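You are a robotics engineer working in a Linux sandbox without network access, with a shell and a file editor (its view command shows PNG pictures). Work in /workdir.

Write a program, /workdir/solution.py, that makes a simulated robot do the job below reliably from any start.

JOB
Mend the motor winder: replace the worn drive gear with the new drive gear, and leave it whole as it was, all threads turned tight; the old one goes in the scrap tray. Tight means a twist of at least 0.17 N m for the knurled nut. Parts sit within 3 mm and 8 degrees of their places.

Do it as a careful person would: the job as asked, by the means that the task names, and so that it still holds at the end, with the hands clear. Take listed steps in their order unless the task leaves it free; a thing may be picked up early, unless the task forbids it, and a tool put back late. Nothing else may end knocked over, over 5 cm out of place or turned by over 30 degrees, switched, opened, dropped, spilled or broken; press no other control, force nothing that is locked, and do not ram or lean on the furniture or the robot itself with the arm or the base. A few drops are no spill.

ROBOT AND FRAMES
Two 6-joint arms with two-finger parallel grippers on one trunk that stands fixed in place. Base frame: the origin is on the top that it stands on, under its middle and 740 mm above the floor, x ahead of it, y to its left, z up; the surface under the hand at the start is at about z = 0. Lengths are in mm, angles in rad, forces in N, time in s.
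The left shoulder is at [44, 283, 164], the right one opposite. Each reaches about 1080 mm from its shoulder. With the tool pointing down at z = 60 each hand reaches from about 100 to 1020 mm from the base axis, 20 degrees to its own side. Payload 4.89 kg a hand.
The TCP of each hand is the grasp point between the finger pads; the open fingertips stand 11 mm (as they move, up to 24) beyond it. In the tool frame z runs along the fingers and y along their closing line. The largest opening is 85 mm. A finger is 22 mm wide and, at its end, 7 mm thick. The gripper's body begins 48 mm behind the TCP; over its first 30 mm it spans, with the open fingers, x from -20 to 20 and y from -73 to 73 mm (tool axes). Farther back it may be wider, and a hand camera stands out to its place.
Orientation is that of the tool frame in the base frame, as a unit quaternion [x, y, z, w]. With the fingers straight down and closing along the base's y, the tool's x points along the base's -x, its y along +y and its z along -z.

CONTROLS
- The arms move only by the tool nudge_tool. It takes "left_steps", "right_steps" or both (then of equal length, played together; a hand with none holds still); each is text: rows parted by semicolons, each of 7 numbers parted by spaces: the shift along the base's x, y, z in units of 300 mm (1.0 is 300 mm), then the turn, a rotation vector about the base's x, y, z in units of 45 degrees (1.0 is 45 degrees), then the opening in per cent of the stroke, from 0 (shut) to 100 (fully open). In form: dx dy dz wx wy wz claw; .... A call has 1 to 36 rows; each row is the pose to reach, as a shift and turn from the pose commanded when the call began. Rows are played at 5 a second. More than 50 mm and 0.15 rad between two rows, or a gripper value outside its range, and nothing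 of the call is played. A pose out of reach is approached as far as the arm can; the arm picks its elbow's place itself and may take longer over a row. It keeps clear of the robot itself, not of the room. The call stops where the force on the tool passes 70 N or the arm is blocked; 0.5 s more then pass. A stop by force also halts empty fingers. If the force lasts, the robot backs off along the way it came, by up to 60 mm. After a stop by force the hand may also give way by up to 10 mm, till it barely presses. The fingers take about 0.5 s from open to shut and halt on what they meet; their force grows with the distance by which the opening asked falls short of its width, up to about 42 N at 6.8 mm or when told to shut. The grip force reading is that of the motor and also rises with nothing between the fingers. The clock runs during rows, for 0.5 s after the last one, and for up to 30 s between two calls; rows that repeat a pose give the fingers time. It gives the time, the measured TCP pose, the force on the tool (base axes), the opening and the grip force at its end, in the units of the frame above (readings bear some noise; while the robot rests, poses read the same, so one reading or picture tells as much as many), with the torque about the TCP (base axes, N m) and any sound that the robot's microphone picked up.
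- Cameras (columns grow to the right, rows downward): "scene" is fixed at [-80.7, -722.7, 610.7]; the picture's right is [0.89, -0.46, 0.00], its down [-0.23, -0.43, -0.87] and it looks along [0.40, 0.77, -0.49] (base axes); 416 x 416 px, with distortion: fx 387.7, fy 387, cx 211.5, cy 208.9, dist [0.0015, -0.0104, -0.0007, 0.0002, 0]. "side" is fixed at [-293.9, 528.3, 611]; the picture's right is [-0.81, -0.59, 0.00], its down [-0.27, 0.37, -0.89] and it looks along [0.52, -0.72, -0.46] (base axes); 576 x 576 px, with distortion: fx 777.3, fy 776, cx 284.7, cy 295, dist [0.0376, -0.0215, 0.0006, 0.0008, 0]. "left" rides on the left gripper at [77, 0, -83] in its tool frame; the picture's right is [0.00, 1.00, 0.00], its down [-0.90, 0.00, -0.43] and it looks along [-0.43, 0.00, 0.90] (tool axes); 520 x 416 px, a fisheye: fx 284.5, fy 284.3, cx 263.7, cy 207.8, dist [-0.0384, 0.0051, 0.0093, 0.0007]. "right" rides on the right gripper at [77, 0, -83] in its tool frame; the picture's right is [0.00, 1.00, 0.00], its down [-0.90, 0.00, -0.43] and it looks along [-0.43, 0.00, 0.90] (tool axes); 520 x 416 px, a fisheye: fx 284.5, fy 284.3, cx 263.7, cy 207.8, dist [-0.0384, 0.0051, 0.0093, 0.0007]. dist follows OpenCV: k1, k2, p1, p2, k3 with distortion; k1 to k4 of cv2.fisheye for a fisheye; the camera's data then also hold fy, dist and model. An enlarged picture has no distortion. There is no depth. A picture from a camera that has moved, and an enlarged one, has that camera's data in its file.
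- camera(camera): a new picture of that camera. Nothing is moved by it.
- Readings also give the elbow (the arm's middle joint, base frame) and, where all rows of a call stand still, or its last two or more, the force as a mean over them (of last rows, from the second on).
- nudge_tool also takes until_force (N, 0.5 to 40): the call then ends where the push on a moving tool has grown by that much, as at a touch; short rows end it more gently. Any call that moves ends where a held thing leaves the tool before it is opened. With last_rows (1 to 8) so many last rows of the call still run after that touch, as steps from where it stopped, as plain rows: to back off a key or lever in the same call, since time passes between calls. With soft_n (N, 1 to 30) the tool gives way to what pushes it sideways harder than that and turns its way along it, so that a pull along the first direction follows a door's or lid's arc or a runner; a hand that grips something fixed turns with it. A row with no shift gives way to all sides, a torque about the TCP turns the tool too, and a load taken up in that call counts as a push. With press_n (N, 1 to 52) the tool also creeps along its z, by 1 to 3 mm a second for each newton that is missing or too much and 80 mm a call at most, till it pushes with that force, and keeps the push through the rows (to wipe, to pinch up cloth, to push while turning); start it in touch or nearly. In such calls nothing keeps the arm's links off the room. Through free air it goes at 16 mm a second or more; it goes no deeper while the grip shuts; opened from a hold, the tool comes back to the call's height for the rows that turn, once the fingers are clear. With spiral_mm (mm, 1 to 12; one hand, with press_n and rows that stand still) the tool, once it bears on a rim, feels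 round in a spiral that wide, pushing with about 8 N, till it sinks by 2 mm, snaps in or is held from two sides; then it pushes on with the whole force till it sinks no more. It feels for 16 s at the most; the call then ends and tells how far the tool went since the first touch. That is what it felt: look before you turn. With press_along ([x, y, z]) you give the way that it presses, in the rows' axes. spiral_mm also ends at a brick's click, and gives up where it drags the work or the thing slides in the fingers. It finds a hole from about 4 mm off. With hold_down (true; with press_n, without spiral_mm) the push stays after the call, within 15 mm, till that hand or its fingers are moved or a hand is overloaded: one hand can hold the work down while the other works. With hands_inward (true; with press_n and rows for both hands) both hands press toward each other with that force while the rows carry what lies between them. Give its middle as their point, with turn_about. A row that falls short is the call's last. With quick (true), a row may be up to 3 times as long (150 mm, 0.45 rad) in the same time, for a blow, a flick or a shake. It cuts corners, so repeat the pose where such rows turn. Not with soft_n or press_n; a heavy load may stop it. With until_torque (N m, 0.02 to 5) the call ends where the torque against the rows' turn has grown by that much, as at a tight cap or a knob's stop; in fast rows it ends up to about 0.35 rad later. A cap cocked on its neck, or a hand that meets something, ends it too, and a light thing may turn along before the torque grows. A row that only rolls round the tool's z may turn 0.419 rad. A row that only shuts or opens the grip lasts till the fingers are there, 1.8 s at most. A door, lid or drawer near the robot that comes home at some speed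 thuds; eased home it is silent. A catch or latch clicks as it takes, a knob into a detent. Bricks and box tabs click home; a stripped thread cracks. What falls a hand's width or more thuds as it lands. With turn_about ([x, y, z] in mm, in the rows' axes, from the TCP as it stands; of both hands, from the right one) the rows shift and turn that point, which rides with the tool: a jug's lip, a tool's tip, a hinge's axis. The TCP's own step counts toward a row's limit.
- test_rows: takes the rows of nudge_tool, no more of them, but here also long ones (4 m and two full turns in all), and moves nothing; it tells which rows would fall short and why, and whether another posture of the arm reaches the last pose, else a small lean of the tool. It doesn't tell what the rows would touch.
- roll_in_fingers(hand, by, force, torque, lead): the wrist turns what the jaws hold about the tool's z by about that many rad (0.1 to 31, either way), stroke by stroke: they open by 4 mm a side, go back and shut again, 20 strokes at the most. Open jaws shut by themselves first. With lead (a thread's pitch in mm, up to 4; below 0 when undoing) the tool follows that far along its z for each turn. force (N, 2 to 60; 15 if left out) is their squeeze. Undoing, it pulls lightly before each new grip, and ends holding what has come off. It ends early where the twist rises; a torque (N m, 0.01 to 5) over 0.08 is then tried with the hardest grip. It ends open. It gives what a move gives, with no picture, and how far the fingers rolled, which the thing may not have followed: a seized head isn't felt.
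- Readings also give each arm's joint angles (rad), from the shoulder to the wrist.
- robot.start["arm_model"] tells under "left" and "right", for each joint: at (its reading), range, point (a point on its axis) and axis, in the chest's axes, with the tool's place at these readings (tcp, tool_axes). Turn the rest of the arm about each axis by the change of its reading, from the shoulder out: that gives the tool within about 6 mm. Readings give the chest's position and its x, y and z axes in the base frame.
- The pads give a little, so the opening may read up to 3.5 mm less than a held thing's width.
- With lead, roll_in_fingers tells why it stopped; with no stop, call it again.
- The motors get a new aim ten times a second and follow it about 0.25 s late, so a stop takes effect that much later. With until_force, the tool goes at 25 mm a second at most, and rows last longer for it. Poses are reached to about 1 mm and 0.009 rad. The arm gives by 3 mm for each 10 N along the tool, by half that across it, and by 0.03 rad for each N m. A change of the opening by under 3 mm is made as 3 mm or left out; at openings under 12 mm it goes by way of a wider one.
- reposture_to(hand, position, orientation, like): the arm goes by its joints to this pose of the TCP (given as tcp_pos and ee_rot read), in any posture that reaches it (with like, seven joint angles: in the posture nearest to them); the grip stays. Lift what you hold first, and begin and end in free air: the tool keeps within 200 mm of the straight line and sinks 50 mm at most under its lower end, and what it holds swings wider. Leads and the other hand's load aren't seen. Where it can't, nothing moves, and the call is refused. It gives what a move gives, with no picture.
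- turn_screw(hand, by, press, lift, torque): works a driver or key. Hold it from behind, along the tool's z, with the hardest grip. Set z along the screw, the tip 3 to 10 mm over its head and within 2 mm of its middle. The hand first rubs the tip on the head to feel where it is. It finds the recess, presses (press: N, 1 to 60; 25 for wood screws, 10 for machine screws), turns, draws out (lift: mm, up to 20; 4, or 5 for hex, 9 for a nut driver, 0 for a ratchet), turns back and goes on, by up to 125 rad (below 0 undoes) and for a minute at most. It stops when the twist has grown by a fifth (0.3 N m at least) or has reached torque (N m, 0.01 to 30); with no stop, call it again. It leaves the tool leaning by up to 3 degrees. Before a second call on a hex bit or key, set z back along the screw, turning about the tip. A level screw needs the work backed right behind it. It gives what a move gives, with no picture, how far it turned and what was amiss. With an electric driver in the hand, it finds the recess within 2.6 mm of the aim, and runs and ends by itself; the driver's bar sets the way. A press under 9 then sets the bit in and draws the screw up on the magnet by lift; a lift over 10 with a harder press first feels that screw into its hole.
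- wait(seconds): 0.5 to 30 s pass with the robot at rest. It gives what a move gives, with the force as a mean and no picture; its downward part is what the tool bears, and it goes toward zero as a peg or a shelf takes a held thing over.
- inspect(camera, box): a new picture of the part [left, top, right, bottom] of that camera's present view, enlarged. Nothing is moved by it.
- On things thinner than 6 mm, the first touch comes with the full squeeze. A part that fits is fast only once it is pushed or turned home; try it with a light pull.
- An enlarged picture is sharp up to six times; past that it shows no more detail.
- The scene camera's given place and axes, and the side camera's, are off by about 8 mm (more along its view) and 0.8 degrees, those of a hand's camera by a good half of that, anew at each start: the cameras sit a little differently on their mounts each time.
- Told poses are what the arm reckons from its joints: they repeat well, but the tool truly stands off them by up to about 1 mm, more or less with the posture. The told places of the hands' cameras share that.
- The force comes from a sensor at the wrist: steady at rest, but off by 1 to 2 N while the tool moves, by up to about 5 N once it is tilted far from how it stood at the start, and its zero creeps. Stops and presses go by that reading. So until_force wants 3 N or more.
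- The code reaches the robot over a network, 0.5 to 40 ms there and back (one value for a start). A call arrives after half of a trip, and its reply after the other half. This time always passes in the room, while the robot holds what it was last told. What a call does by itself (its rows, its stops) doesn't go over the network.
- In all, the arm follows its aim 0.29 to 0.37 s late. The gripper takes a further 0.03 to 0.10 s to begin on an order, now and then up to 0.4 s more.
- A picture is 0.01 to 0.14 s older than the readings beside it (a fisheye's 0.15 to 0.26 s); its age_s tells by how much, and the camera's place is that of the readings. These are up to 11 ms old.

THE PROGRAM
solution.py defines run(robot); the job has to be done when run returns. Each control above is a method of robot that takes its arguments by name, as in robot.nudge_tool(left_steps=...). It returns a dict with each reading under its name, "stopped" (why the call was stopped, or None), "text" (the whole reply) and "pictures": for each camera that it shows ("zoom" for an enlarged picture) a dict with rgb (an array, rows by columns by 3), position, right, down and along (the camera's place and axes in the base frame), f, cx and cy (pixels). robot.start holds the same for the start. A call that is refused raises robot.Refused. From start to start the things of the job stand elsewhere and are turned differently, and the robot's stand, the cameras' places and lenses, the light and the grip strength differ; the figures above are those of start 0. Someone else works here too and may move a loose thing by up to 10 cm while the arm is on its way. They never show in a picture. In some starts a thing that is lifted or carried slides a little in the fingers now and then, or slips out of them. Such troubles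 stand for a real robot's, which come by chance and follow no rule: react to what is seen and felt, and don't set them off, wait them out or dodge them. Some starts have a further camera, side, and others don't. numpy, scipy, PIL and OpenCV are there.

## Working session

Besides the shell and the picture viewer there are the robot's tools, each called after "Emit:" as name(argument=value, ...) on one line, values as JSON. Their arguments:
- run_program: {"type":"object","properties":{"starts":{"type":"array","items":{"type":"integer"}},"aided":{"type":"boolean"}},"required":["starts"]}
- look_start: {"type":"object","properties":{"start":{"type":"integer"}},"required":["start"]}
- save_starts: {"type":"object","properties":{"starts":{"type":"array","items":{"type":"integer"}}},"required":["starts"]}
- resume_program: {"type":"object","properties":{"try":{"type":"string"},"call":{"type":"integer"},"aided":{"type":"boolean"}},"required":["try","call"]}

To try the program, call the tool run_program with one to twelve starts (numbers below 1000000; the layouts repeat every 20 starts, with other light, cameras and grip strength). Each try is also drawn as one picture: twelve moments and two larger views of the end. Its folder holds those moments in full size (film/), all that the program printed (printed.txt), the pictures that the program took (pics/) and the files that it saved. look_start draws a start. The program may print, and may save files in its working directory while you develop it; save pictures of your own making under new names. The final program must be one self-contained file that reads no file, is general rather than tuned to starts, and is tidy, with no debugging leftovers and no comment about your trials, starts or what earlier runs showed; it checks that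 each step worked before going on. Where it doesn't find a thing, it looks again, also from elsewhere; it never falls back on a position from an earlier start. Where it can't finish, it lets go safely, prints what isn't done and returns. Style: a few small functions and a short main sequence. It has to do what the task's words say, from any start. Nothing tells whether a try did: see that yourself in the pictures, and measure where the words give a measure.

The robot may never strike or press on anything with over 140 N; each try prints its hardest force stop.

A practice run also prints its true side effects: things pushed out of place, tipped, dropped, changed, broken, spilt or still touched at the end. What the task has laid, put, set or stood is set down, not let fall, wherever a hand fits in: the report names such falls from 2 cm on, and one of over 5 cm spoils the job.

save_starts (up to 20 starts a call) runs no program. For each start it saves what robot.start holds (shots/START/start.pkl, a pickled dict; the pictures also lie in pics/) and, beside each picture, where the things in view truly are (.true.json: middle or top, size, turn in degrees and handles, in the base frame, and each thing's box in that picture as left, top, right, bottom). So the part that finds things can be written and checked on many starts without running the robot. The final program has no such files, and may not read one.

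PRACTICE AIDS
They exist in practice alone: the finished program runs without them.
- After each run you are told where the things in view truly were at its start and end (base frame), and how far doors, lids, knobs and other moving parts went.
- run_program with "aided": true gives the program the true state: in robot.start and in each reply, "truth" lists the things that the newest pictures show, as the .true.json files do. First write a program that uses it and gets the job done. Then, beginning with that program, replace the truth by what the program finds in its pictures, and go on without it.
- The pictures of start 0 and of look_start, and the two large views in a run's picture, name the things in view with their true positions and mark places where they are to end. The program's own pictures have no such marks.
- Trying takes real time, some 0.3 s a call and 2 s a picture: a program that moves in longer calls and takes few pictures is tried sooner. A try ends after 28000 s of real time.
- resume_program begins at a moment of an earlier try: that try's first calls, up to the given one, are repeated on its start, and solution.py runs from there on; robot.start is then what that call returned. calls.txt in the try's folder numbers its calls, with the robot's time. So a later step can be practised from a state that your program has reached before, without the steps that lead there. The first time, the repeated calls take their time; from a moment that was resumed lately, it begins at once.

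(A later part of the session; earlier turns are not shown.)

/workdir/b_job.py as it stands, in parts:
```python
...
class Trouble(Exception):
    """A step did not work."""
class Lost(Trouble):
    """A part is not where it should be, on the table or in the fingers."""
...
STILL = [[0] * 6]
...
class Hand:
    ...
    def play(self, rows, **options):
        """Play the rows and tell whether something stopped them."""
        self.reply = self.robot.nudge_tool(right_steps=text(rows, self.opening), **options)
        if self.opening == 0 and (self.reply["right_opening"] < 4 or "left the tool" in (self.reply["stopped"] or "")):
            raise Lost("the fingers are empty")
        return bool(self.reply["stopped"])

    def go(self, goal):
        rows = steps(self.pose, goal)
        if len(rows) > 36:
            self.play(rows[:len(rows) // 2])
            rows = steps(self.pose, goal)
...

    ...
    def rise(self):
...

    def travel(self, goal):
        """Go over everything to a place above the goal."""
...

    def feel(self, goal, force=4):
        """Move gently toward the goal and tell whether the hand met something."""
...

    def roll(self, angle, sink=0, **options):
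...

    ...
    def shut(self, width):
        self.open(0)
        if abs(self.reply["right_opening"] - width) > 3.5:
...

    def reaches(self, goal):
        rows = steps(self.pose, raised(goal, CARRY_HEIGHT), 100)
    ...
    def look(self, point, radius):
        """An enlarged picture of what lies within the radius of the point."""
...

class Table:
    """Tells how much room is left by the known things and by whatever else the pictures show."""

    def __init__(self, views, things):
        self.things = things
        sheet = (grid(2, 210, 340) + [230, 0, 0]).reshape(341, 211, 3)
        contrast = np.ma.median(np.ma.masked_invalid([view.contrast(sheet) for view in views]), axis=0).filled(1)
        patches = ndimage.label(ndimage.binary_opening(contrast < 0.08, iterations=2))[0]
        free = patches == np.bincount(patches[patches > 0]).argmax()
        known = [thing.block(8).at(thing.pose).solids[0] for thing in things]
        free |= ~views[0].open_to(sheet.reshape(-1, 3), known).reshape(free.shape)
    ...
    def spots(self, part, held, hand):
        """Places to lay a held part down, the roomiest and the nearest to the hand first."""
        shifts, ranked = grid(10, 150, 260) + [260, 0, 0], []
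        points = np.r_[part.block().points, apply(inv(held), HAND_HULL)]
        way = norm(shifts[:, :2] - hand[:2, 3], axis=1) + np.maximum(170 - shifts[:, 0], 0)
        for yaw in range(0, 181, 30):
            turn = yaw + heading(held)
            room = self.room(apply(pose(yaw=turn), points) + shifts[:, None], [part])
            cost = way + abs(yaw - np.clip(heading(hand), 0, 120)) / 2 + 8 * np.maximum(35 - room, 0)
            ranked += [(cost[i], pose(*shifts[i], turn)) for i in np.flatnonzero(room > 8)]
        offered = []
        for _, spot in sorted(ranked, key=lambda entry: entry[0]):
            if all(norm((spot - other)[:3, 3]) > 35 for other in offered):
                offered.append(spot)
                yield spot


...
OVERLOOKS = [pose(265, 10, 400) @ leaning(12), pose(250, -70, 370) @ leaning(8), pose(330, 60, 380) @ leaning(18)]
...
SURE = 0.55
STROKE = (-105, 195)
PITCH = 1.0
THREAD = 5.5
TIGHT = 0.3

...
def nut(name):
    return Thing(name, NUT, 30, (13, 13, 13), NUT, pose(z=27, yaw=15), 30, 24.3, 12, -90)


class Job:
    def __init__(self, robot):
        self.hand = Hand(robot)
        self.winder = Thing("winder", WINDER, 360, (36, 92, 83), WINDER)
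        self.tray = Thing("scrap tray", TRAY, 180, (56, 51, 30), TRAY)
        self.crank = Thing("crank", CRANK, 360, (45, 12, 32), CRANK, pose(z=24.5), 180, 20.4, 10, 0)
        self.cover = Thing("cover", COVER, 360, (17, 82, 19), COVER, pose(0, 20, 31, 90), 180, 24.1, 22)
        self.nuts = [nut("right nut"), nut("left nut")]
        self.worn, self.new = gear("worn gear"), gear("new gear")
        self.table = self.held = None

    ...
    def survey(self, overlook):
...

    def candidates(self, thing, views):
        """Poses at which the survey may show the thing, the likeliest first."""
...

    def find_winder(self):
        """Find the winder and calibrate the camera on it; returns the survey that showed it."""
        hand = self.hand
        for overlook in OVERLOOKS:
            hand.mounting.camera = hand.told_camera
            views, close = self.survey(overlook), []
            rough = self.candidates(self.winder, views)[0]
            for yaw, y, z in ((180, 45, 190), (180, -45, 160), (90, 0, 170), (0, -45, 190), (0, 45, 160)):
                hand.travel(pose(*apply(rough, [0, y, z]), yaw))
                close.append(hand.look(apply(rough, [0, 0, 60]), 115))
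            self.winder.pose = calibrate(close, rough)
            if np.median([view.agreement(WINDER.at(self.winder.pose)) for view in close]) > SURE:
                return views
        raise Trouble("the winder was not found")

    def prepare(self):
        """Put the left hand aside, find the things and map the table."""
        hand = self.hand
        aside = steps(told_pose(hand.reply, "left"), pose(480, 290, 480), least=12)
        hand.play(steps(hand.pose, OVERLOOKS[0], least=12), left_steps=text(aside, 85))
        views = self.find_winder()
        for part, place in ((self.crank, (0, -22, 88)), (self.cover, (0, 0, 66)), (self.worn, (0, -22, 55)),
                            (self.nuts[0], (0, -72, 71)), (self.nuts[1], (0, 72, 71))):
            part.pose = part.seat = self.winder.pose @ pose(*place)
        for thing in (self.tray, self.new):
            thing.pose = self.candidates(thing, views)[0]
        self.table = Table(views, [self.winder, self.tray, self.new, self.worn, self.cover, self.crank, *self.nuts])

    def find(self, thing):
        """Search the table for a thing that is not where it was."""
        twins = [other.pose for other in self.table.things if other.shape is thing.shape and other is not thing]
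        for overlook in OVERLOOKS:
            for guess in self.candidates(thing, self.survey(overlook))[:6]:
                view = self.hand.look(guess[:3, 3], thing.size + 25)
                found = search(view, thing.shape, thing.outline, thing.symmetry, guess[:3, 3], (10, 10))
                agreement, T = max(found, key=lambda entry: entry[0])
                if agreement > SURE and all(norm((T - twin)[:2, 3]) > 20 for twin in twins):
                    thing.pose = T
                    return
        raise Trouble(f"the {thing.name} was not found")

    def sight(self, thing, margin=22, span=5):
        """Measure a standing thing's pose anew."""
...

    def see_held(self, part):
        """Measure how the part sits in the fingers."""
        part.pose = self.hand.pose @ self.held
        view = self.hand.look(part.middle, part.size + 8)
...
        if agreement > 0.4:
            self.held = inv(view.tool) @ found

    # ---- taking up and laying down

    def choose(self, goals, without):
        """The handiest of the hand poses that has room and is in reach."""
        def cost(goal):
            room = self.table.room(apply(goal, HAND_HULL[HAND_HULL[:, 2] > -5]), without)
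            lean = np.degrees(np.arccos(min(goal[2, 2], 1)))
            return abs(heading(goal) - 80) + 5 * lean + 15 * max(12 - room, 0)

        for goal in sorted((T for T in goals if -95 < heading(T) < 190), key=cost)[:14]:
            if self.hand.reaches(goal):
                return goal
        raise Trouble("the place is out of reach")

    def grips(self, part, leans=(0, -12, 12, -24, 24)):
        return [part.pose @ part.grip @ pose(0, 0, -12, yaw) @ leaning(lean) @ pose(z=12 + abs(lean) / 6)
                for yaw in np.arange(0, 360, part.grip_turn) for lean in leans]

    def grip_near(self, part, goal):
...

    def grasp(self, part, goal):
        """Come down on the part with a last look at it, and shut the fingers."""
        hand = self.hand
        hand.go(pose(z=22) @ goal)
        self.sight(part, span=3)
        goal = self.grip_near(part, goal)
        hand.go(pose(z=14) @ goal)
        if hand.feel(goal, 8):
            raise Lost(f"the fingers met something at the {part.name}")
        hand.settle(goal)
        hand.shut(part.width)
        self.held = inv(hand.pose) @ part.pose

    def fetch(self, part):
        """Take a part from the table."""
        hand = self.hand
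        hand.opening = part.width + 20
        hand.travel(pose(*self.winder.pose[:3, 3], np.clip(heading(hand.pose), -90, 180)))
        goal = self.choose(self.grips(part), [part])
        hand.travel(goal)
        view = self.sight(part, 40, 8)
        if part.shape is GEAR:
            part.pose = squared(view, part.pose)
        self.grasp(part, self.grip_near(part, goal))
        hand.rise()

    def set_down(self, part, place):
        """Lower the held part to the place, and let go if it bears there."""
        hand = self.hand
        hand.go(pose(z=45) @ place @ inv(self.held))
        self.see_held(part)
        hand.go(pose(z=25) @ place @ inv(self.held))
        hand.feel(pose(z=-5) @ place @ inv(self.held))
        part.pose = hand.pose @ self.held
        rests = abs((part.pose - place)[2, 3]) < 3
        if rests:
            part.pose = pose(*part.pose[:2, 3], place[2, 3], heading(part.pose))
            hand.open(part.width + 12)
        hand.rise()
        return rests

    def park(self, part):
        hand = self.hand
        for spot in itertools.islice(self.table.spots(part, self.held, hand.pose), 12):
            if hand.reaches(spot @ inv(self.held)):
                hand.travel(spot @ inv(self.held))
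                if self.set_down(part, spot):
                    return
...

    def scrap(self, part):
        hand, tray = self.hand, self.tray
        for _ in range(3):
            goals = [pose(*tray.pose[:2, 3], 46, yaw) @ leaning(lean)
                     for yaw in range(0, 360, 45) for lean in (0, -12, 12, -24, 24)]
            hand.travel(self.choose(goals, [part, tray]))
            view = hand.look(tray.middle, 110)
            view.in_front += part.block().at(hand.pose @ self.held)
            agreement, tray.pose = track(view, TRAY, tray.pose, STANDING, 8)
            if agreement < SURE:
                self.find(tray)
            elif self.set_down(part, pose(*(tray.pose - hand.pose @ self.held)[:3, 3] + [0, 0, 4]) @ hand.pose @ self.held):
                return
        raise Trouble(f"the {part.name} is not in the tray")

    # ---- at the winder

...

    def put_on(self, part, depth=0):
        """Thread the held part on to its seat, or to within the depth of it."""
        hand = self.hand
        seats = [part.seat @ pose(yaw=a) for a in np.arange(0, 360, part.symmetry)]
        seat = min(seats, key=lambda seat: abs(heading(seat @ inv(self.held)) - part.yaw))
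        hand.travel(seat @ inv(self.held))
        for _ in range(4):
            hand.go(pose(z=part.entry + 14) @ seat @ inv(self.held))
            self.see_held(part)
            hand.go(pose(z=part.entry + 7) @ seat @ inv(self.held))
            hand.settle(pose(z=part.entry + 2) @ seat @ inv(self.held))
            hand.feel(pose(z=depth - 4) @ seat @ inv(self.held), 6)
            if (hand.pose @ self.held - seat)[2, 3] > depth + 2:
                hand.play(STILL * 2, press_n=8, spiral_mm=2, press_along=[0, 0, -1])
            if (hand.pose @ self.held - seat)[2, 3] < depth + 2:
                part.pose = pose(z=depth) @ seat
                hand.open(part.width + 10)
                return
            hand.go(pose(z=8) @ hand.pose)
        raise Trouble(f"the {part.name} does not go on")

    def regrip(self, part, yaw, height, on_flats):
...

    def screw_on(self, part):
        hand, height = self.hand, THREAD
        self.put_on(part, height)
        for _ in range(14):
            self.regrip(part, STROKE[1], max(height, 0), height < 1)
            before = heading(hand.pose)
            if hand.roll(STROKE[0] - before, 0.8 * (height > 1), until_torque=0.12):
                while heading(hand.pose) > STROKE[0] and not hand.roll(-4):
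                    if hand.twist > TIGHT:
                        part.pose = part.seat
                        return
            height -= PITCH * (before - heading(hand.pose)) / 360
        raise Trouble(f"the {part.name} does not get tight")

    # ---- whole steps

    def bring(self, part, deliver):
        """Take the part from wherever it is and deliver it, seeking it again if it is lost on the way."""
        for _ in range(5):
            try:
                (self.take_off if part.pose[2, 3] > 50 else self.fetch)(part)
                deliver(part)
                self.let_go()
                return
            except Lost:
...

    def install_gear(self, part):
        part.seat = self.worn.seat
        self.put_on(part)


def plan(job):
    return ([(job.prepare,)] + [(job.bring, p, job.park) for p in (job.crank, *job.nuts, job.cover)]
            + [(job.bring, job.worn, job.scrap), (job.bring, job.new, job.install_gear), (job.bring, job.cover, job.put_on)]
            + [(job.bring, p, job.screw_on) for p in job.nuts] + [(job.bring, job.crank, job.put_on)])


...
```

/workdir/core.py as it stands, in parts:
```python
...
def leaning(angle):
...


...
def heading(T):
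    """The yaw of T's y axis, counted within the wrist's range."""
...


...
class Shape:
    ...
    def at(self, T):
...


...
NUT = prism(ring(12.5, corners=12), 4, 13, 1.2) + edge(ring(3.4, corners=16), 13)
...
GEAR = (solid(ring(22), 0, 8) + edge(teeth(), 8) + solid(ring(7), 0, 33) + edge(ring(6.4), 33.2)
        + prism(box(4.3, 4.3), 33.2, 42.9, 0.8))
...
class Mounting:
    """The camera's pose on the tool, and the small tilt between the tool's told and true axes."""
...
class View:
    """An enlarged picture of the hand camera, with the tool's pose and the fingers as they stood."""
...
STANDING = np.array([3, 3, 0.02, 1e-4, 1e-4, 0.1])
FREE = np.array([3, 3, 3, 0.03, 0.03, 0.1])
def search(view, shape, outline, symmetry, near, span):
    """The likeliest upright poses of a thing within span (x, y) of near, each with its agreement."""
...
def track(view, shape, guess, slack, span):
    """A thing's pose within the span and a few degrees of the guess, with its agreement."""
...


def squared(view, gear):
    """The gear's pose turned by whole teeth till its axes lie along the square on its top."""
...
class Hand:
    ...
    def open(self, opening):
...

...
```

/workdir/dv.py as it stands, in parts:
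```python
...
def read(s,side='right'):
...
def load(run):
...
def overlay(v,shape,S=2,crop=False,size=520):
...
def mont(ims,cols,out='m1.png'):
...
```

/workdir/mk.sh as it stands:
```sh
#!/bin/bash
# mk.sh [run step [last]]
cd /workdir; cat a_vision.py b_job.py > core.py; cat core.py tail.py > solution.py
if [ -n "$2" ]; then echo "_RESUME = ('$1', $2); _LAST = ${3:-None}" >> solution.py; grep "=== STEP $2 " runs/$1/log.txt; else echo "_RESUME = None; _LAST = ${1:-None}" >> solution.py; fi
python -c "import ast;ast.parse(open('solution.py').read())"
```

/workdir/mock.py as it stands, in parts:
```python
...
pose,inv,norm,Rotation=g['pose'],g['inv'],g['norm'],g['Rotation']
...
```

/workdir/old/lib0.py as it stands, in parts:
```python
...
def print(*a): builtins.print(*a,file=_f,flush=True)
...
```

```bash
cd /workdir && for r in 013_start4 013_start1 013_start11; do echo "#### $r"; grep -A1 "see_held.look PIC" runs/$r/log.txt | grep FIT | sed -E 's/ +FIT (\w+) ([0-9.]+) .*from guess (.*)  in hand.*/\1 \2 \3/' | paste -sd'|' | fold -w 220; grep "unscrew" runs/$r/log.txt | grep "shut\|feel" | sed -E 's/.* op ([0-9.]+) *(.?).*/\1\2/' | paste -sd' ';  grep "screw_on" runs/$r/log.txt | grep "shut" | sed -E 's/.* op ([0-9.]+) *(.?).*/\1\2/' | paste -sd' '; done
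cat > dv2.py <<'E'
from dv import *
import core
def rec(run):
    d=pickle.load(open(f'runs/{run}/rec.pkl','rb')); mo=Mounting(*d['mounting']); V={}
    files=sorted(glob.glob(f'runs/{run}/pics/*_zoom.png')); files=files[-len(d['views']):]
    for r,fn in zip(d['views'],files):
        p=dict(rgb=cv2.imread(fn)[...,::-1].copy(),f=r['f'],cx=r['c'][0],cy=r['c'][1]); v=View(p,r['told'],r['opening'],mo); v.p=p; v.r=r; V[r['n']]=v
    return V,d
E
python - <<'E'
from dv2 import *
ims=[]
for run in ('013_start1','013_start11'):
    V,d=rec(run)
    for f in d['fits']:
        if 'regrip' in f['who']: ims.append(overlay(V[f['n']],NUT.at(f['T']),size=320)); print(f['n'],round(f['q'],2),round(heading(f['T']),1),[t['yaw'] for t in V[f['n']].r['truth'] if 'nut' in t['name'] and abs(t['centre'][1]-f['T'][1,3])<5],end='; ')
mont(ims[:18],6)
E
```

```text
#### 013_start4
CRANK 0.76 0.4 0.1 -0.3 y0.3 t(0.7 0.0)|NUT 0.91 0.2 0.2 0.9 y-2.3 t(0.0 -0.3)|NUT 0.91 -0.5 0.0 0.1 y-9.4 t(-0.1 -0.0)|COVER 0.88 -0.2 0.0 0.1 y-0.0 t(0.0 0.4)|GEAR 0.64 0.2 0.0 -0.1 y-0.1 t(0.0 -0.2)|GEAR 0.72 0.3 0.6 
-0.2 y-0.1 t(-0.1 -0.3)
24.1 24.9 23.5 24.4 24.9 23.2 24.1 24.1{ 24.1 24.9 24.1 24.4 24.9 24.1 24.1 24.1{

#### 013_start1
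CRANK 0.71 -0.2 -0.3 0.2 y-0.5 t(-1.0 0.5)|NUT 0.88 0.5 0.2 0.1 y-5.8 t(-0.2 -0.1)|NUT 0.87 -0.2 0.1 -0.0 y-1.9 t(-0.2 0.0)|COVER 0.85 -0.2 -0.0 0.5 y-0.2 t(-0.1 0.1)|COVER 0.84 -0.0 0.1 0.3 y-0.0 t(-0.1 0.0)|GEAR 0.63 -
0.8 0.3 0.1 y-0.0 t(-0.0 0.5)|GEAR 0.69 0.2 0.5 0.4 y5.0 t(0.4 0.1)|COVER 0.79 -0.5 0.1 0.7 y-0.2 t(-0.0 -0.3)|COVER 0.80 0.1 -0.1 -2.7 y0.1 t(-0.0 -0.1)|NUT 0.91 -0.4 -0.0 0.5 y0.1 t(0.1 0.7)|NUT 0.88 -0.0 1.2 0.7 y1.1 
t(2.9 -0.2)|CRANK 0.71 -0.2 -0.2 0.2 y-0.5 t(-0.1 0.5)
24.4 24.8 24.0 24.4 24.8 23.2 23.6 23.2{ 24.4 24.8 24.0 24.8 24.8 23.2 24.0 24.0{
24.0 24.8 24.0 24.8 24.8 23.2 24.0 24.0 23.6 24.8 24.8 23.2 24.8 24.8 24.8 24.8
#### 013_start11
CRANK 0.68 -0.1 -0.2 0.3 y-0.4 t(-0.5 0.6)|NUT 0.86 -0.0 0.1 0.8 y1.6 t(0.2 -0.1)|NUT 0.84 -0.1 0.1 -0.2 y1.2 t(0.1 -0.3)|COVER 0.88 0.5 -0.0 0.1 y0.0 t(0.3 -0.5)|GEAR 0.62 -0.3 -0.5 -0.4 y-0.2 t(0.5 -0.2)|GEAR 0.79 -0.2
 -0.0 -0.1 y-0.0 t(-0.1 0.1)|COVER 0.85 -0.8 0.5 0.2 y-0.1 t(0.2 0.4)|NUT 0.89 -0.4 -0.2 0.6 y0.5 t(0.2 -0.1)|NUT 0.89 -0.2 0.5 0.2 y0.5 t(1.2 0.3)|CRANK 0.77 0.2 0.2 -0.4 y0.2 t(-0.2 -0.1)
24.7 23.9 24.3 24.7 23.2 24.7 23.9 23.9{ 24.7 23.9 23.9 24.7 23.9 24.7 23.9 23.9{
24.3 24.7 23.2 24.7 24.7 23.2 23.9 23.9 24.3 24.7 23.2 24.7 24.7 23.2 23.9 23.9
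88 0.67 -127.6 [173.0]; 148 0.82 -127.1 [173.0]; 350 0.44 187.0 [-173.0]; 357 0.54 185.9 [-84.0]; 424 0.49 188.0 [-142.0]; 431 0.47 180.7 [-59.0]; 89 0.64 -127.2 [-157.0]; 148 0.69 -125.3 [-155.0]; 314 0.42 186.8 [-173.0]; 321 0.42 185.4 [-84.0]; 389 0.54 188.0 [-172.0]; 396 0.66 186.0 [-84.0]; 
```

View /workdir/m1.png

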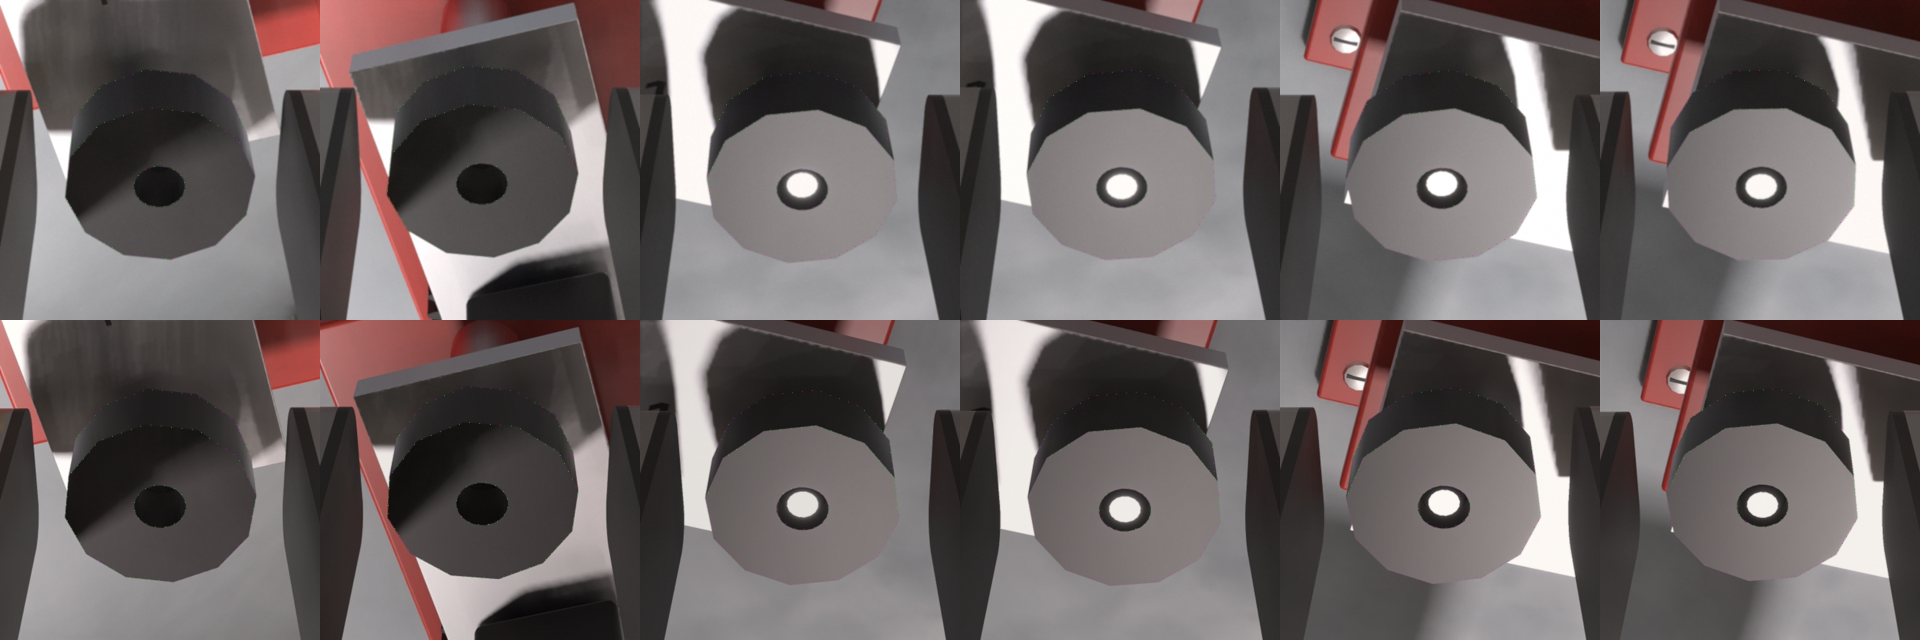

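```bash
cd /workdir && python - <<'E'
import re
s=open('b_job.py').read()
def rep(a,b,n=1):
    global s
    assert s.count(a)>=1,a
    s=s.replace(a,b)
def method(name,new):
    global s
    m=re.search(r'    def %s\(.*?(?=\n    def |\n    # ----|\n\n\n)'%name,s,re.S); assert m,name
    s=s[:m.start()]+new.strip('\n')+('\n' if s[m.end():m.end()+3]!='\n\n\n' and new.strip() else '')+s[m.end()+(0 if new.strip() else 1):]
method('settle','')
rep('''        way = norm(shifts[:, :2] - hand[:2, 3], axis=1) + np.maximum(170 - shifts[:, 0], 0)
''','''        way = norm(shifts[:, :2] - hand[:2, 3], axis=1)
        for x, y, distance in ROBOT_PARTS:
            way += 3 * np.maximum(distance - norm(shifts[:, :2] - [x, y], axis=1), 0)
''')
rep('''

class Table:''','''
ROBOT_PARTS = [(0, 0, 190), (44, 283, 260), (44, -283, 240)]


class Table:''')
rep('''        for thing in (self.tray, self.new):
''','''        self.new.seat = self.worn.seat
        for thing in (self.tray, self.new):
''')
method('install_gear','')
rep("job.install_gear","job.put_on")
rep("for guess in self.candidates(thing, self.survey(overlook))[:6]:","for guess in seats + self.candidates(thing, self.survey(overlook))[:6]:")
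rep('''        for overlook in OVERLOOKS:
            for guess in seats''','''        seats = [] if thing.seat is None else [pose(z=THREAD * (thing.shape is NUT)) @ thing.seat]
        for overlook in OVERLOOKS:
            for guess in seats''')
rep("key=cost)[:14]:","key=cost):")
rep("leans=(0, -12, 12, -24, 24)","leans=(0, -12, 12, -24, 24, 36)")
method('grasp','''
    def grasp(self, part, goal):
        """Come down on the part with a last look at it, and shut the fingers."""
        hand = self.hand
        hand.go(pose(z=22) @ goal)
        self.sight(part, span=3)
        goal = self.grip_near(part, goal)
        hand.go(pose(z=14) @ goal)
        if hand.feel(goal, 8):
            raise Lost(f"the fingers met something at the {part.name}")
        self.shut_on(part, part.shape is NUT)

    def shut_on(self, part, on_flats):
        """Shut the fingers; on a nut's corners, try again a little further round."""
        hand = self.hand
        further = part.pose @ pose(yaw=15 * np.sign(45 - heading(hand.pose))) @ inv(part.pose)
        for _ in range(2 * on_flats):
            if hand.shut(part.width) < part.width:
                break
            hand.open(part.width + 10)
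            hand.go(further @ hand.pose)
        else:
            hand.shut(part.width)
        self.held = inv(hand.pose) @ part.pose
''')
rep('''            raise Lost("the fingers did not shut on the part")
''','''            raise Lost("the fingers did not shut on the part")
        return self.reply["right_opening"]
''')
rep("30, 24.3, 12, -90","30, 24.25, 12, -90")
method('set_down','''
    def set_down(self, part, place):
        """Lower the held part to the place, and let go if it bears there."""
        hand = self.hand
        hand.go(pose(z=45) @ place @ inv(self.held))
        self.see_held(part)
        hand.feel(pose(z=-5) @ place @ inv(self.held))
        rests = self.bears(part, place)
        if rests:
            part.pose = pose(*part.pose[:2, 3], place[2, 3], heading(part.pose))
            hand.open(part.width + 12)
        hand.rise()
        return rests

    def bears(self, part, place):
        """Tell whether the held part is down at the place's height; it may have slid in the fingers."""
        part.pose = self.hand.pose @ self.held
        if abs((part.pose - place)[2, 3]) > 2:
            self.see_held(part)
        return abs((part.pose - place)[2, 3]) < 2.5
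''')
method('see_held','''
    def see_held(self, part):
        """Measure how the part sits in the fingers."""
        part.pose = self.hand.pose @ self.held
        view = self.hand.look(part.middle, part.size + 8)
        agreement, found = track(view, part.shape, view.tool @ self.held, FREE, 5)
        if agreement > 0.4:
            part.pose, self.held = found, inv(view.tool) @ found
''')
method('scrap','''
    def scrap(self, part):
        hand, tray = self.hand, self.tray
        for _ in range(3):
            goals = [pose(*tray.pose[:2, 3], 46, yaw) @ leaning(lean)
                     for yaw in range(0, 360, 45) for lean in (0, -12, 12, -24, 24)]
            hand.travel(self.choose(goals, [part, tray]))
            part.pose = hand.pose @ self.held
            if not self.sees(tray, 50, 8, part):
                self.find(tray)
            elif self.set_down(part, pose(*(tray.pose - part.pose)[:3, 3] + [0, 0, 4]) @ part.pose):
                if self.sees(tray, 50, 30, part) and self.sees(part) and norm((tray.pose - part.pose)[:2, 3]) < 32:
                    return
                raise Lost(f"the {part.name} is not in the tray")
        raise Trouble(f"the {part.name} does not go into the tray")
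''')
method('sight','''
    def sees(self, thing, margin=22, span=5, behind=None):
        """Measure a standing thing's pose anew, and tell whether it is there."""
        self.view = self.hand.look(thing.middle, thing.size + margin)
        if behind:
            self.view.in_front += behind.shape.at(behind.pose)
        agreement, found = track(self.view, thing.shape, thing.pose, STANDING, span)
        if agreement > SURE:
            thing.pose = found
        return agreement > SURE
''')
rep('''        self.sight(part, span=3)
''','''        if not self.sees(part, span=3):
            raise Lost(f"the {part.name} has moved")
''')
rep('''        view = self.sight(part, 40, 8)
        if part.shape is GEAR:
            part.pose = squared(view, part.pose)
''','''        if not self.sees(part, 40, 8):
            raise Lost(f"the {part.name} has moved")
        if part.shape is GEAR:
            part.pose = squared(self.view, part.pose)
''')
rep("self.table = self.held = None","self.table = self.view = self.held = None")
method('put_on','''
    def put_on(self, part, depth=0):
        """Thread the held part on to its seat, or to within the depth of it."""
        hand = self.hand
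        seats = [pose(z=depth) @ part.seat @ pose(yaw=a) for a in np.arange(0, 360, part.symmetry)]
        seat = min(seats, key=lambda seat: abs(heading(seat @ inv(self.held)) - part.yaw))
        hand.travel(seat @ inv(self.held))
        for attempt in range(5):
            hand.go(pose(z=part.entry - depth + 14) @ seat @ inv(self.held))
            self.see_held(part)
            hand.go(pose(z=part.entry - depth + 4) @ seat @ inv(self.held))
            hand.feel(pose(z=-4) @ seat @ inv(self.held), 6)
            if attempt and not self.bears(part, seat):
                hand.play(STILL * 2, press_n=8, spiral_mm=2, press_along=[0, 0, -1])
            if self.bears(part, seat):
                part.pose = seat
                hand.open(part.width + 10)
                return
            hand.feel(pose(z=10) @ hand.pose, 15)
        raise Trouble(f"the {part.name} does not go on")
''')
method('regrip','''
    def regrip(self, part, yaw, height, on_flats=False):
        """Take a nut anew with the wrist turned back to the yaw."""
        hand = self.hand
        if hand.opening == 0:
            hand.open(part.width + 10)
        hand.roll(yaw - heading(hand.pose))
        part.pose = pose(*part.seat[:2, 3], part.seat[2, 3] + height, yaw - 15)
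        hand.go(part.pose @ part.grip)
        self.shut_on(part, on_flats)
''')
method('screw_on','''
    def screw_on(self, part):
        hand, height = self.hand, THREAD
        self.put_on(part, height)
        for _ in range(14):
            self.regrip(part, STROKE[1], max(height, 0))
            if hand.roll(STROKE[0] - heading(hand.pose), 0.8 * (height > 1), until_torque=0.12) and self.tighten():
                part.pose = part.seat
                return
            height -= PITCH * (STROKE[1] - heading(hand.pose)) / 360
        raise Trouble(f"the {part.name} does not get tight")

    def tighten(self):
        """Turn on in small steps, and tell whether the twist has held at the mark for two of them."""
        hand, before = self.hand, 0
        for _ in range(20):
            if heading(hand.pose) < STROKE[0]:
                break
            hand.roll(-4)
            if min(before, hand.twist) > TIGHT:
                return True
            before = hand.twist
        return False
''')
rep("TIGHT = 0.3","TIGHT = 0.27")
open('b_job.py','w').write(s)
E
./mk.sh && python mock.py; tail -3 /tmp/mock/log.txt | cut -c1-150; sed -n '/^class Job/,$p' b_job.py | sed -n '75,135p'
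```

```text
finished 404 485.9999999999988
402 bring.put_on.feel t485 252.0 38.0 112.5 y0.0 t(0.0 0.0) F [0, 0, 0] Tz 0 op 20.4 {'until_force': 6} STOP force 
403 bring.put_on.open t485 252.0 38.0 112.5 y0.0 t(0.0 0.0) F [0, 0, 0] Tz 0 op 30.4000035   
404 bring.let_go.rise.go t486 252.0 38.0 150.0 y0.0 t(0.0 0.0) F [0, 0, 0] Tz 0 op 30.4000035   
        return agreement > SURE

    def see_held(self, part):
        """Measure how the part sits in the fingers."""
        part.pose = self.hand.pose @ self.held
        view = self.hand.look(part.middle, part.size + 8)
        agreement, found = track(view, part.shape, view.tool @ self.held, FREE, 5)
        if agreement > 0.4:
            part.pose, self.held = found, inv(view.tool) @ found

    # ---- taking up and laying down

    def choose(self, goals, without):
        """The handiest of the hand poses that has room and is in reach."""
        def cost(goal):
            room = self.table.room(apply(goal, HAND_HULL[HAND_HULL[:, 2] > -5]), without)
            lean = np.degrees(np.arccos(min(goal[2, 2], 1)))
            return abs(heading(goal) - 80) + 5 * lean + 15 * max(12 - room, 0)

        for goal in sorted((T for T in goals if -95 < heading(T) < 190), key=cost):
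            if self.hand.reaches(goal):
                return goal
        raise Trouble("the place is out of reach")

    def grips(self, part, leans=(0, -12, 12, -24, 24, 36)):
        return [part.pose @ part.grip @ pose(0, 0, -12, yaw) @ leaning(lean) @ pose(z=12 + abs(lean) / 6)
                for yaw in np.arange(0, 360, part.grip_turn) for lean in leans]

    def grip_near(self, part, goal):
        return min(self.grips(part), key=lambda grip: norm(rotvec(inv(grip) @ goal)))

    def grasp(self, part, goal):
        """Come down on the part with a last look at it, and shut the fingers."""
        hand = self.hand
        hand.go(pose(z=22) @ goal)
        if not self.sees(part, span=3):
            raise Lost(f"the {part.name} has moved")
        goal = self.grip_near(part, goal)
        hand.go(pose(z=14) @ goal)
        if hand.feel(goal, 8):
            raise Lost(f"the fingers met something at the {part.name}")
        self.shut_on(part, part.shape is NUT)

    def shut_on(self, part, on_flats):
        """Shut the fingers; on a nut's corners, try again a little further round."""
        hand = self.hand
        further = part.pose @ pose(yaw=15 * np.sign(45 - heading(hand.pose))) @ inv(part.pose)
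        for _ in range(2 * on_flats):
            if hand.shut(part.width) < part.width:
                break
            hand.open(part.width + 10)
            hand.go(further @ hand.pose)
        else:
            hand.shut(part.width)
        self.held = inv(hand.pose) @ part.pose

    def fetch(self, part):
        """Take a part from the table."""
        hand = self.hand
        hand.opening = part.width + 20
        hand.travel(pose(*self.winder.pose[:3, 3], np.clip(heading(hand.pose), -90, 180)))
```

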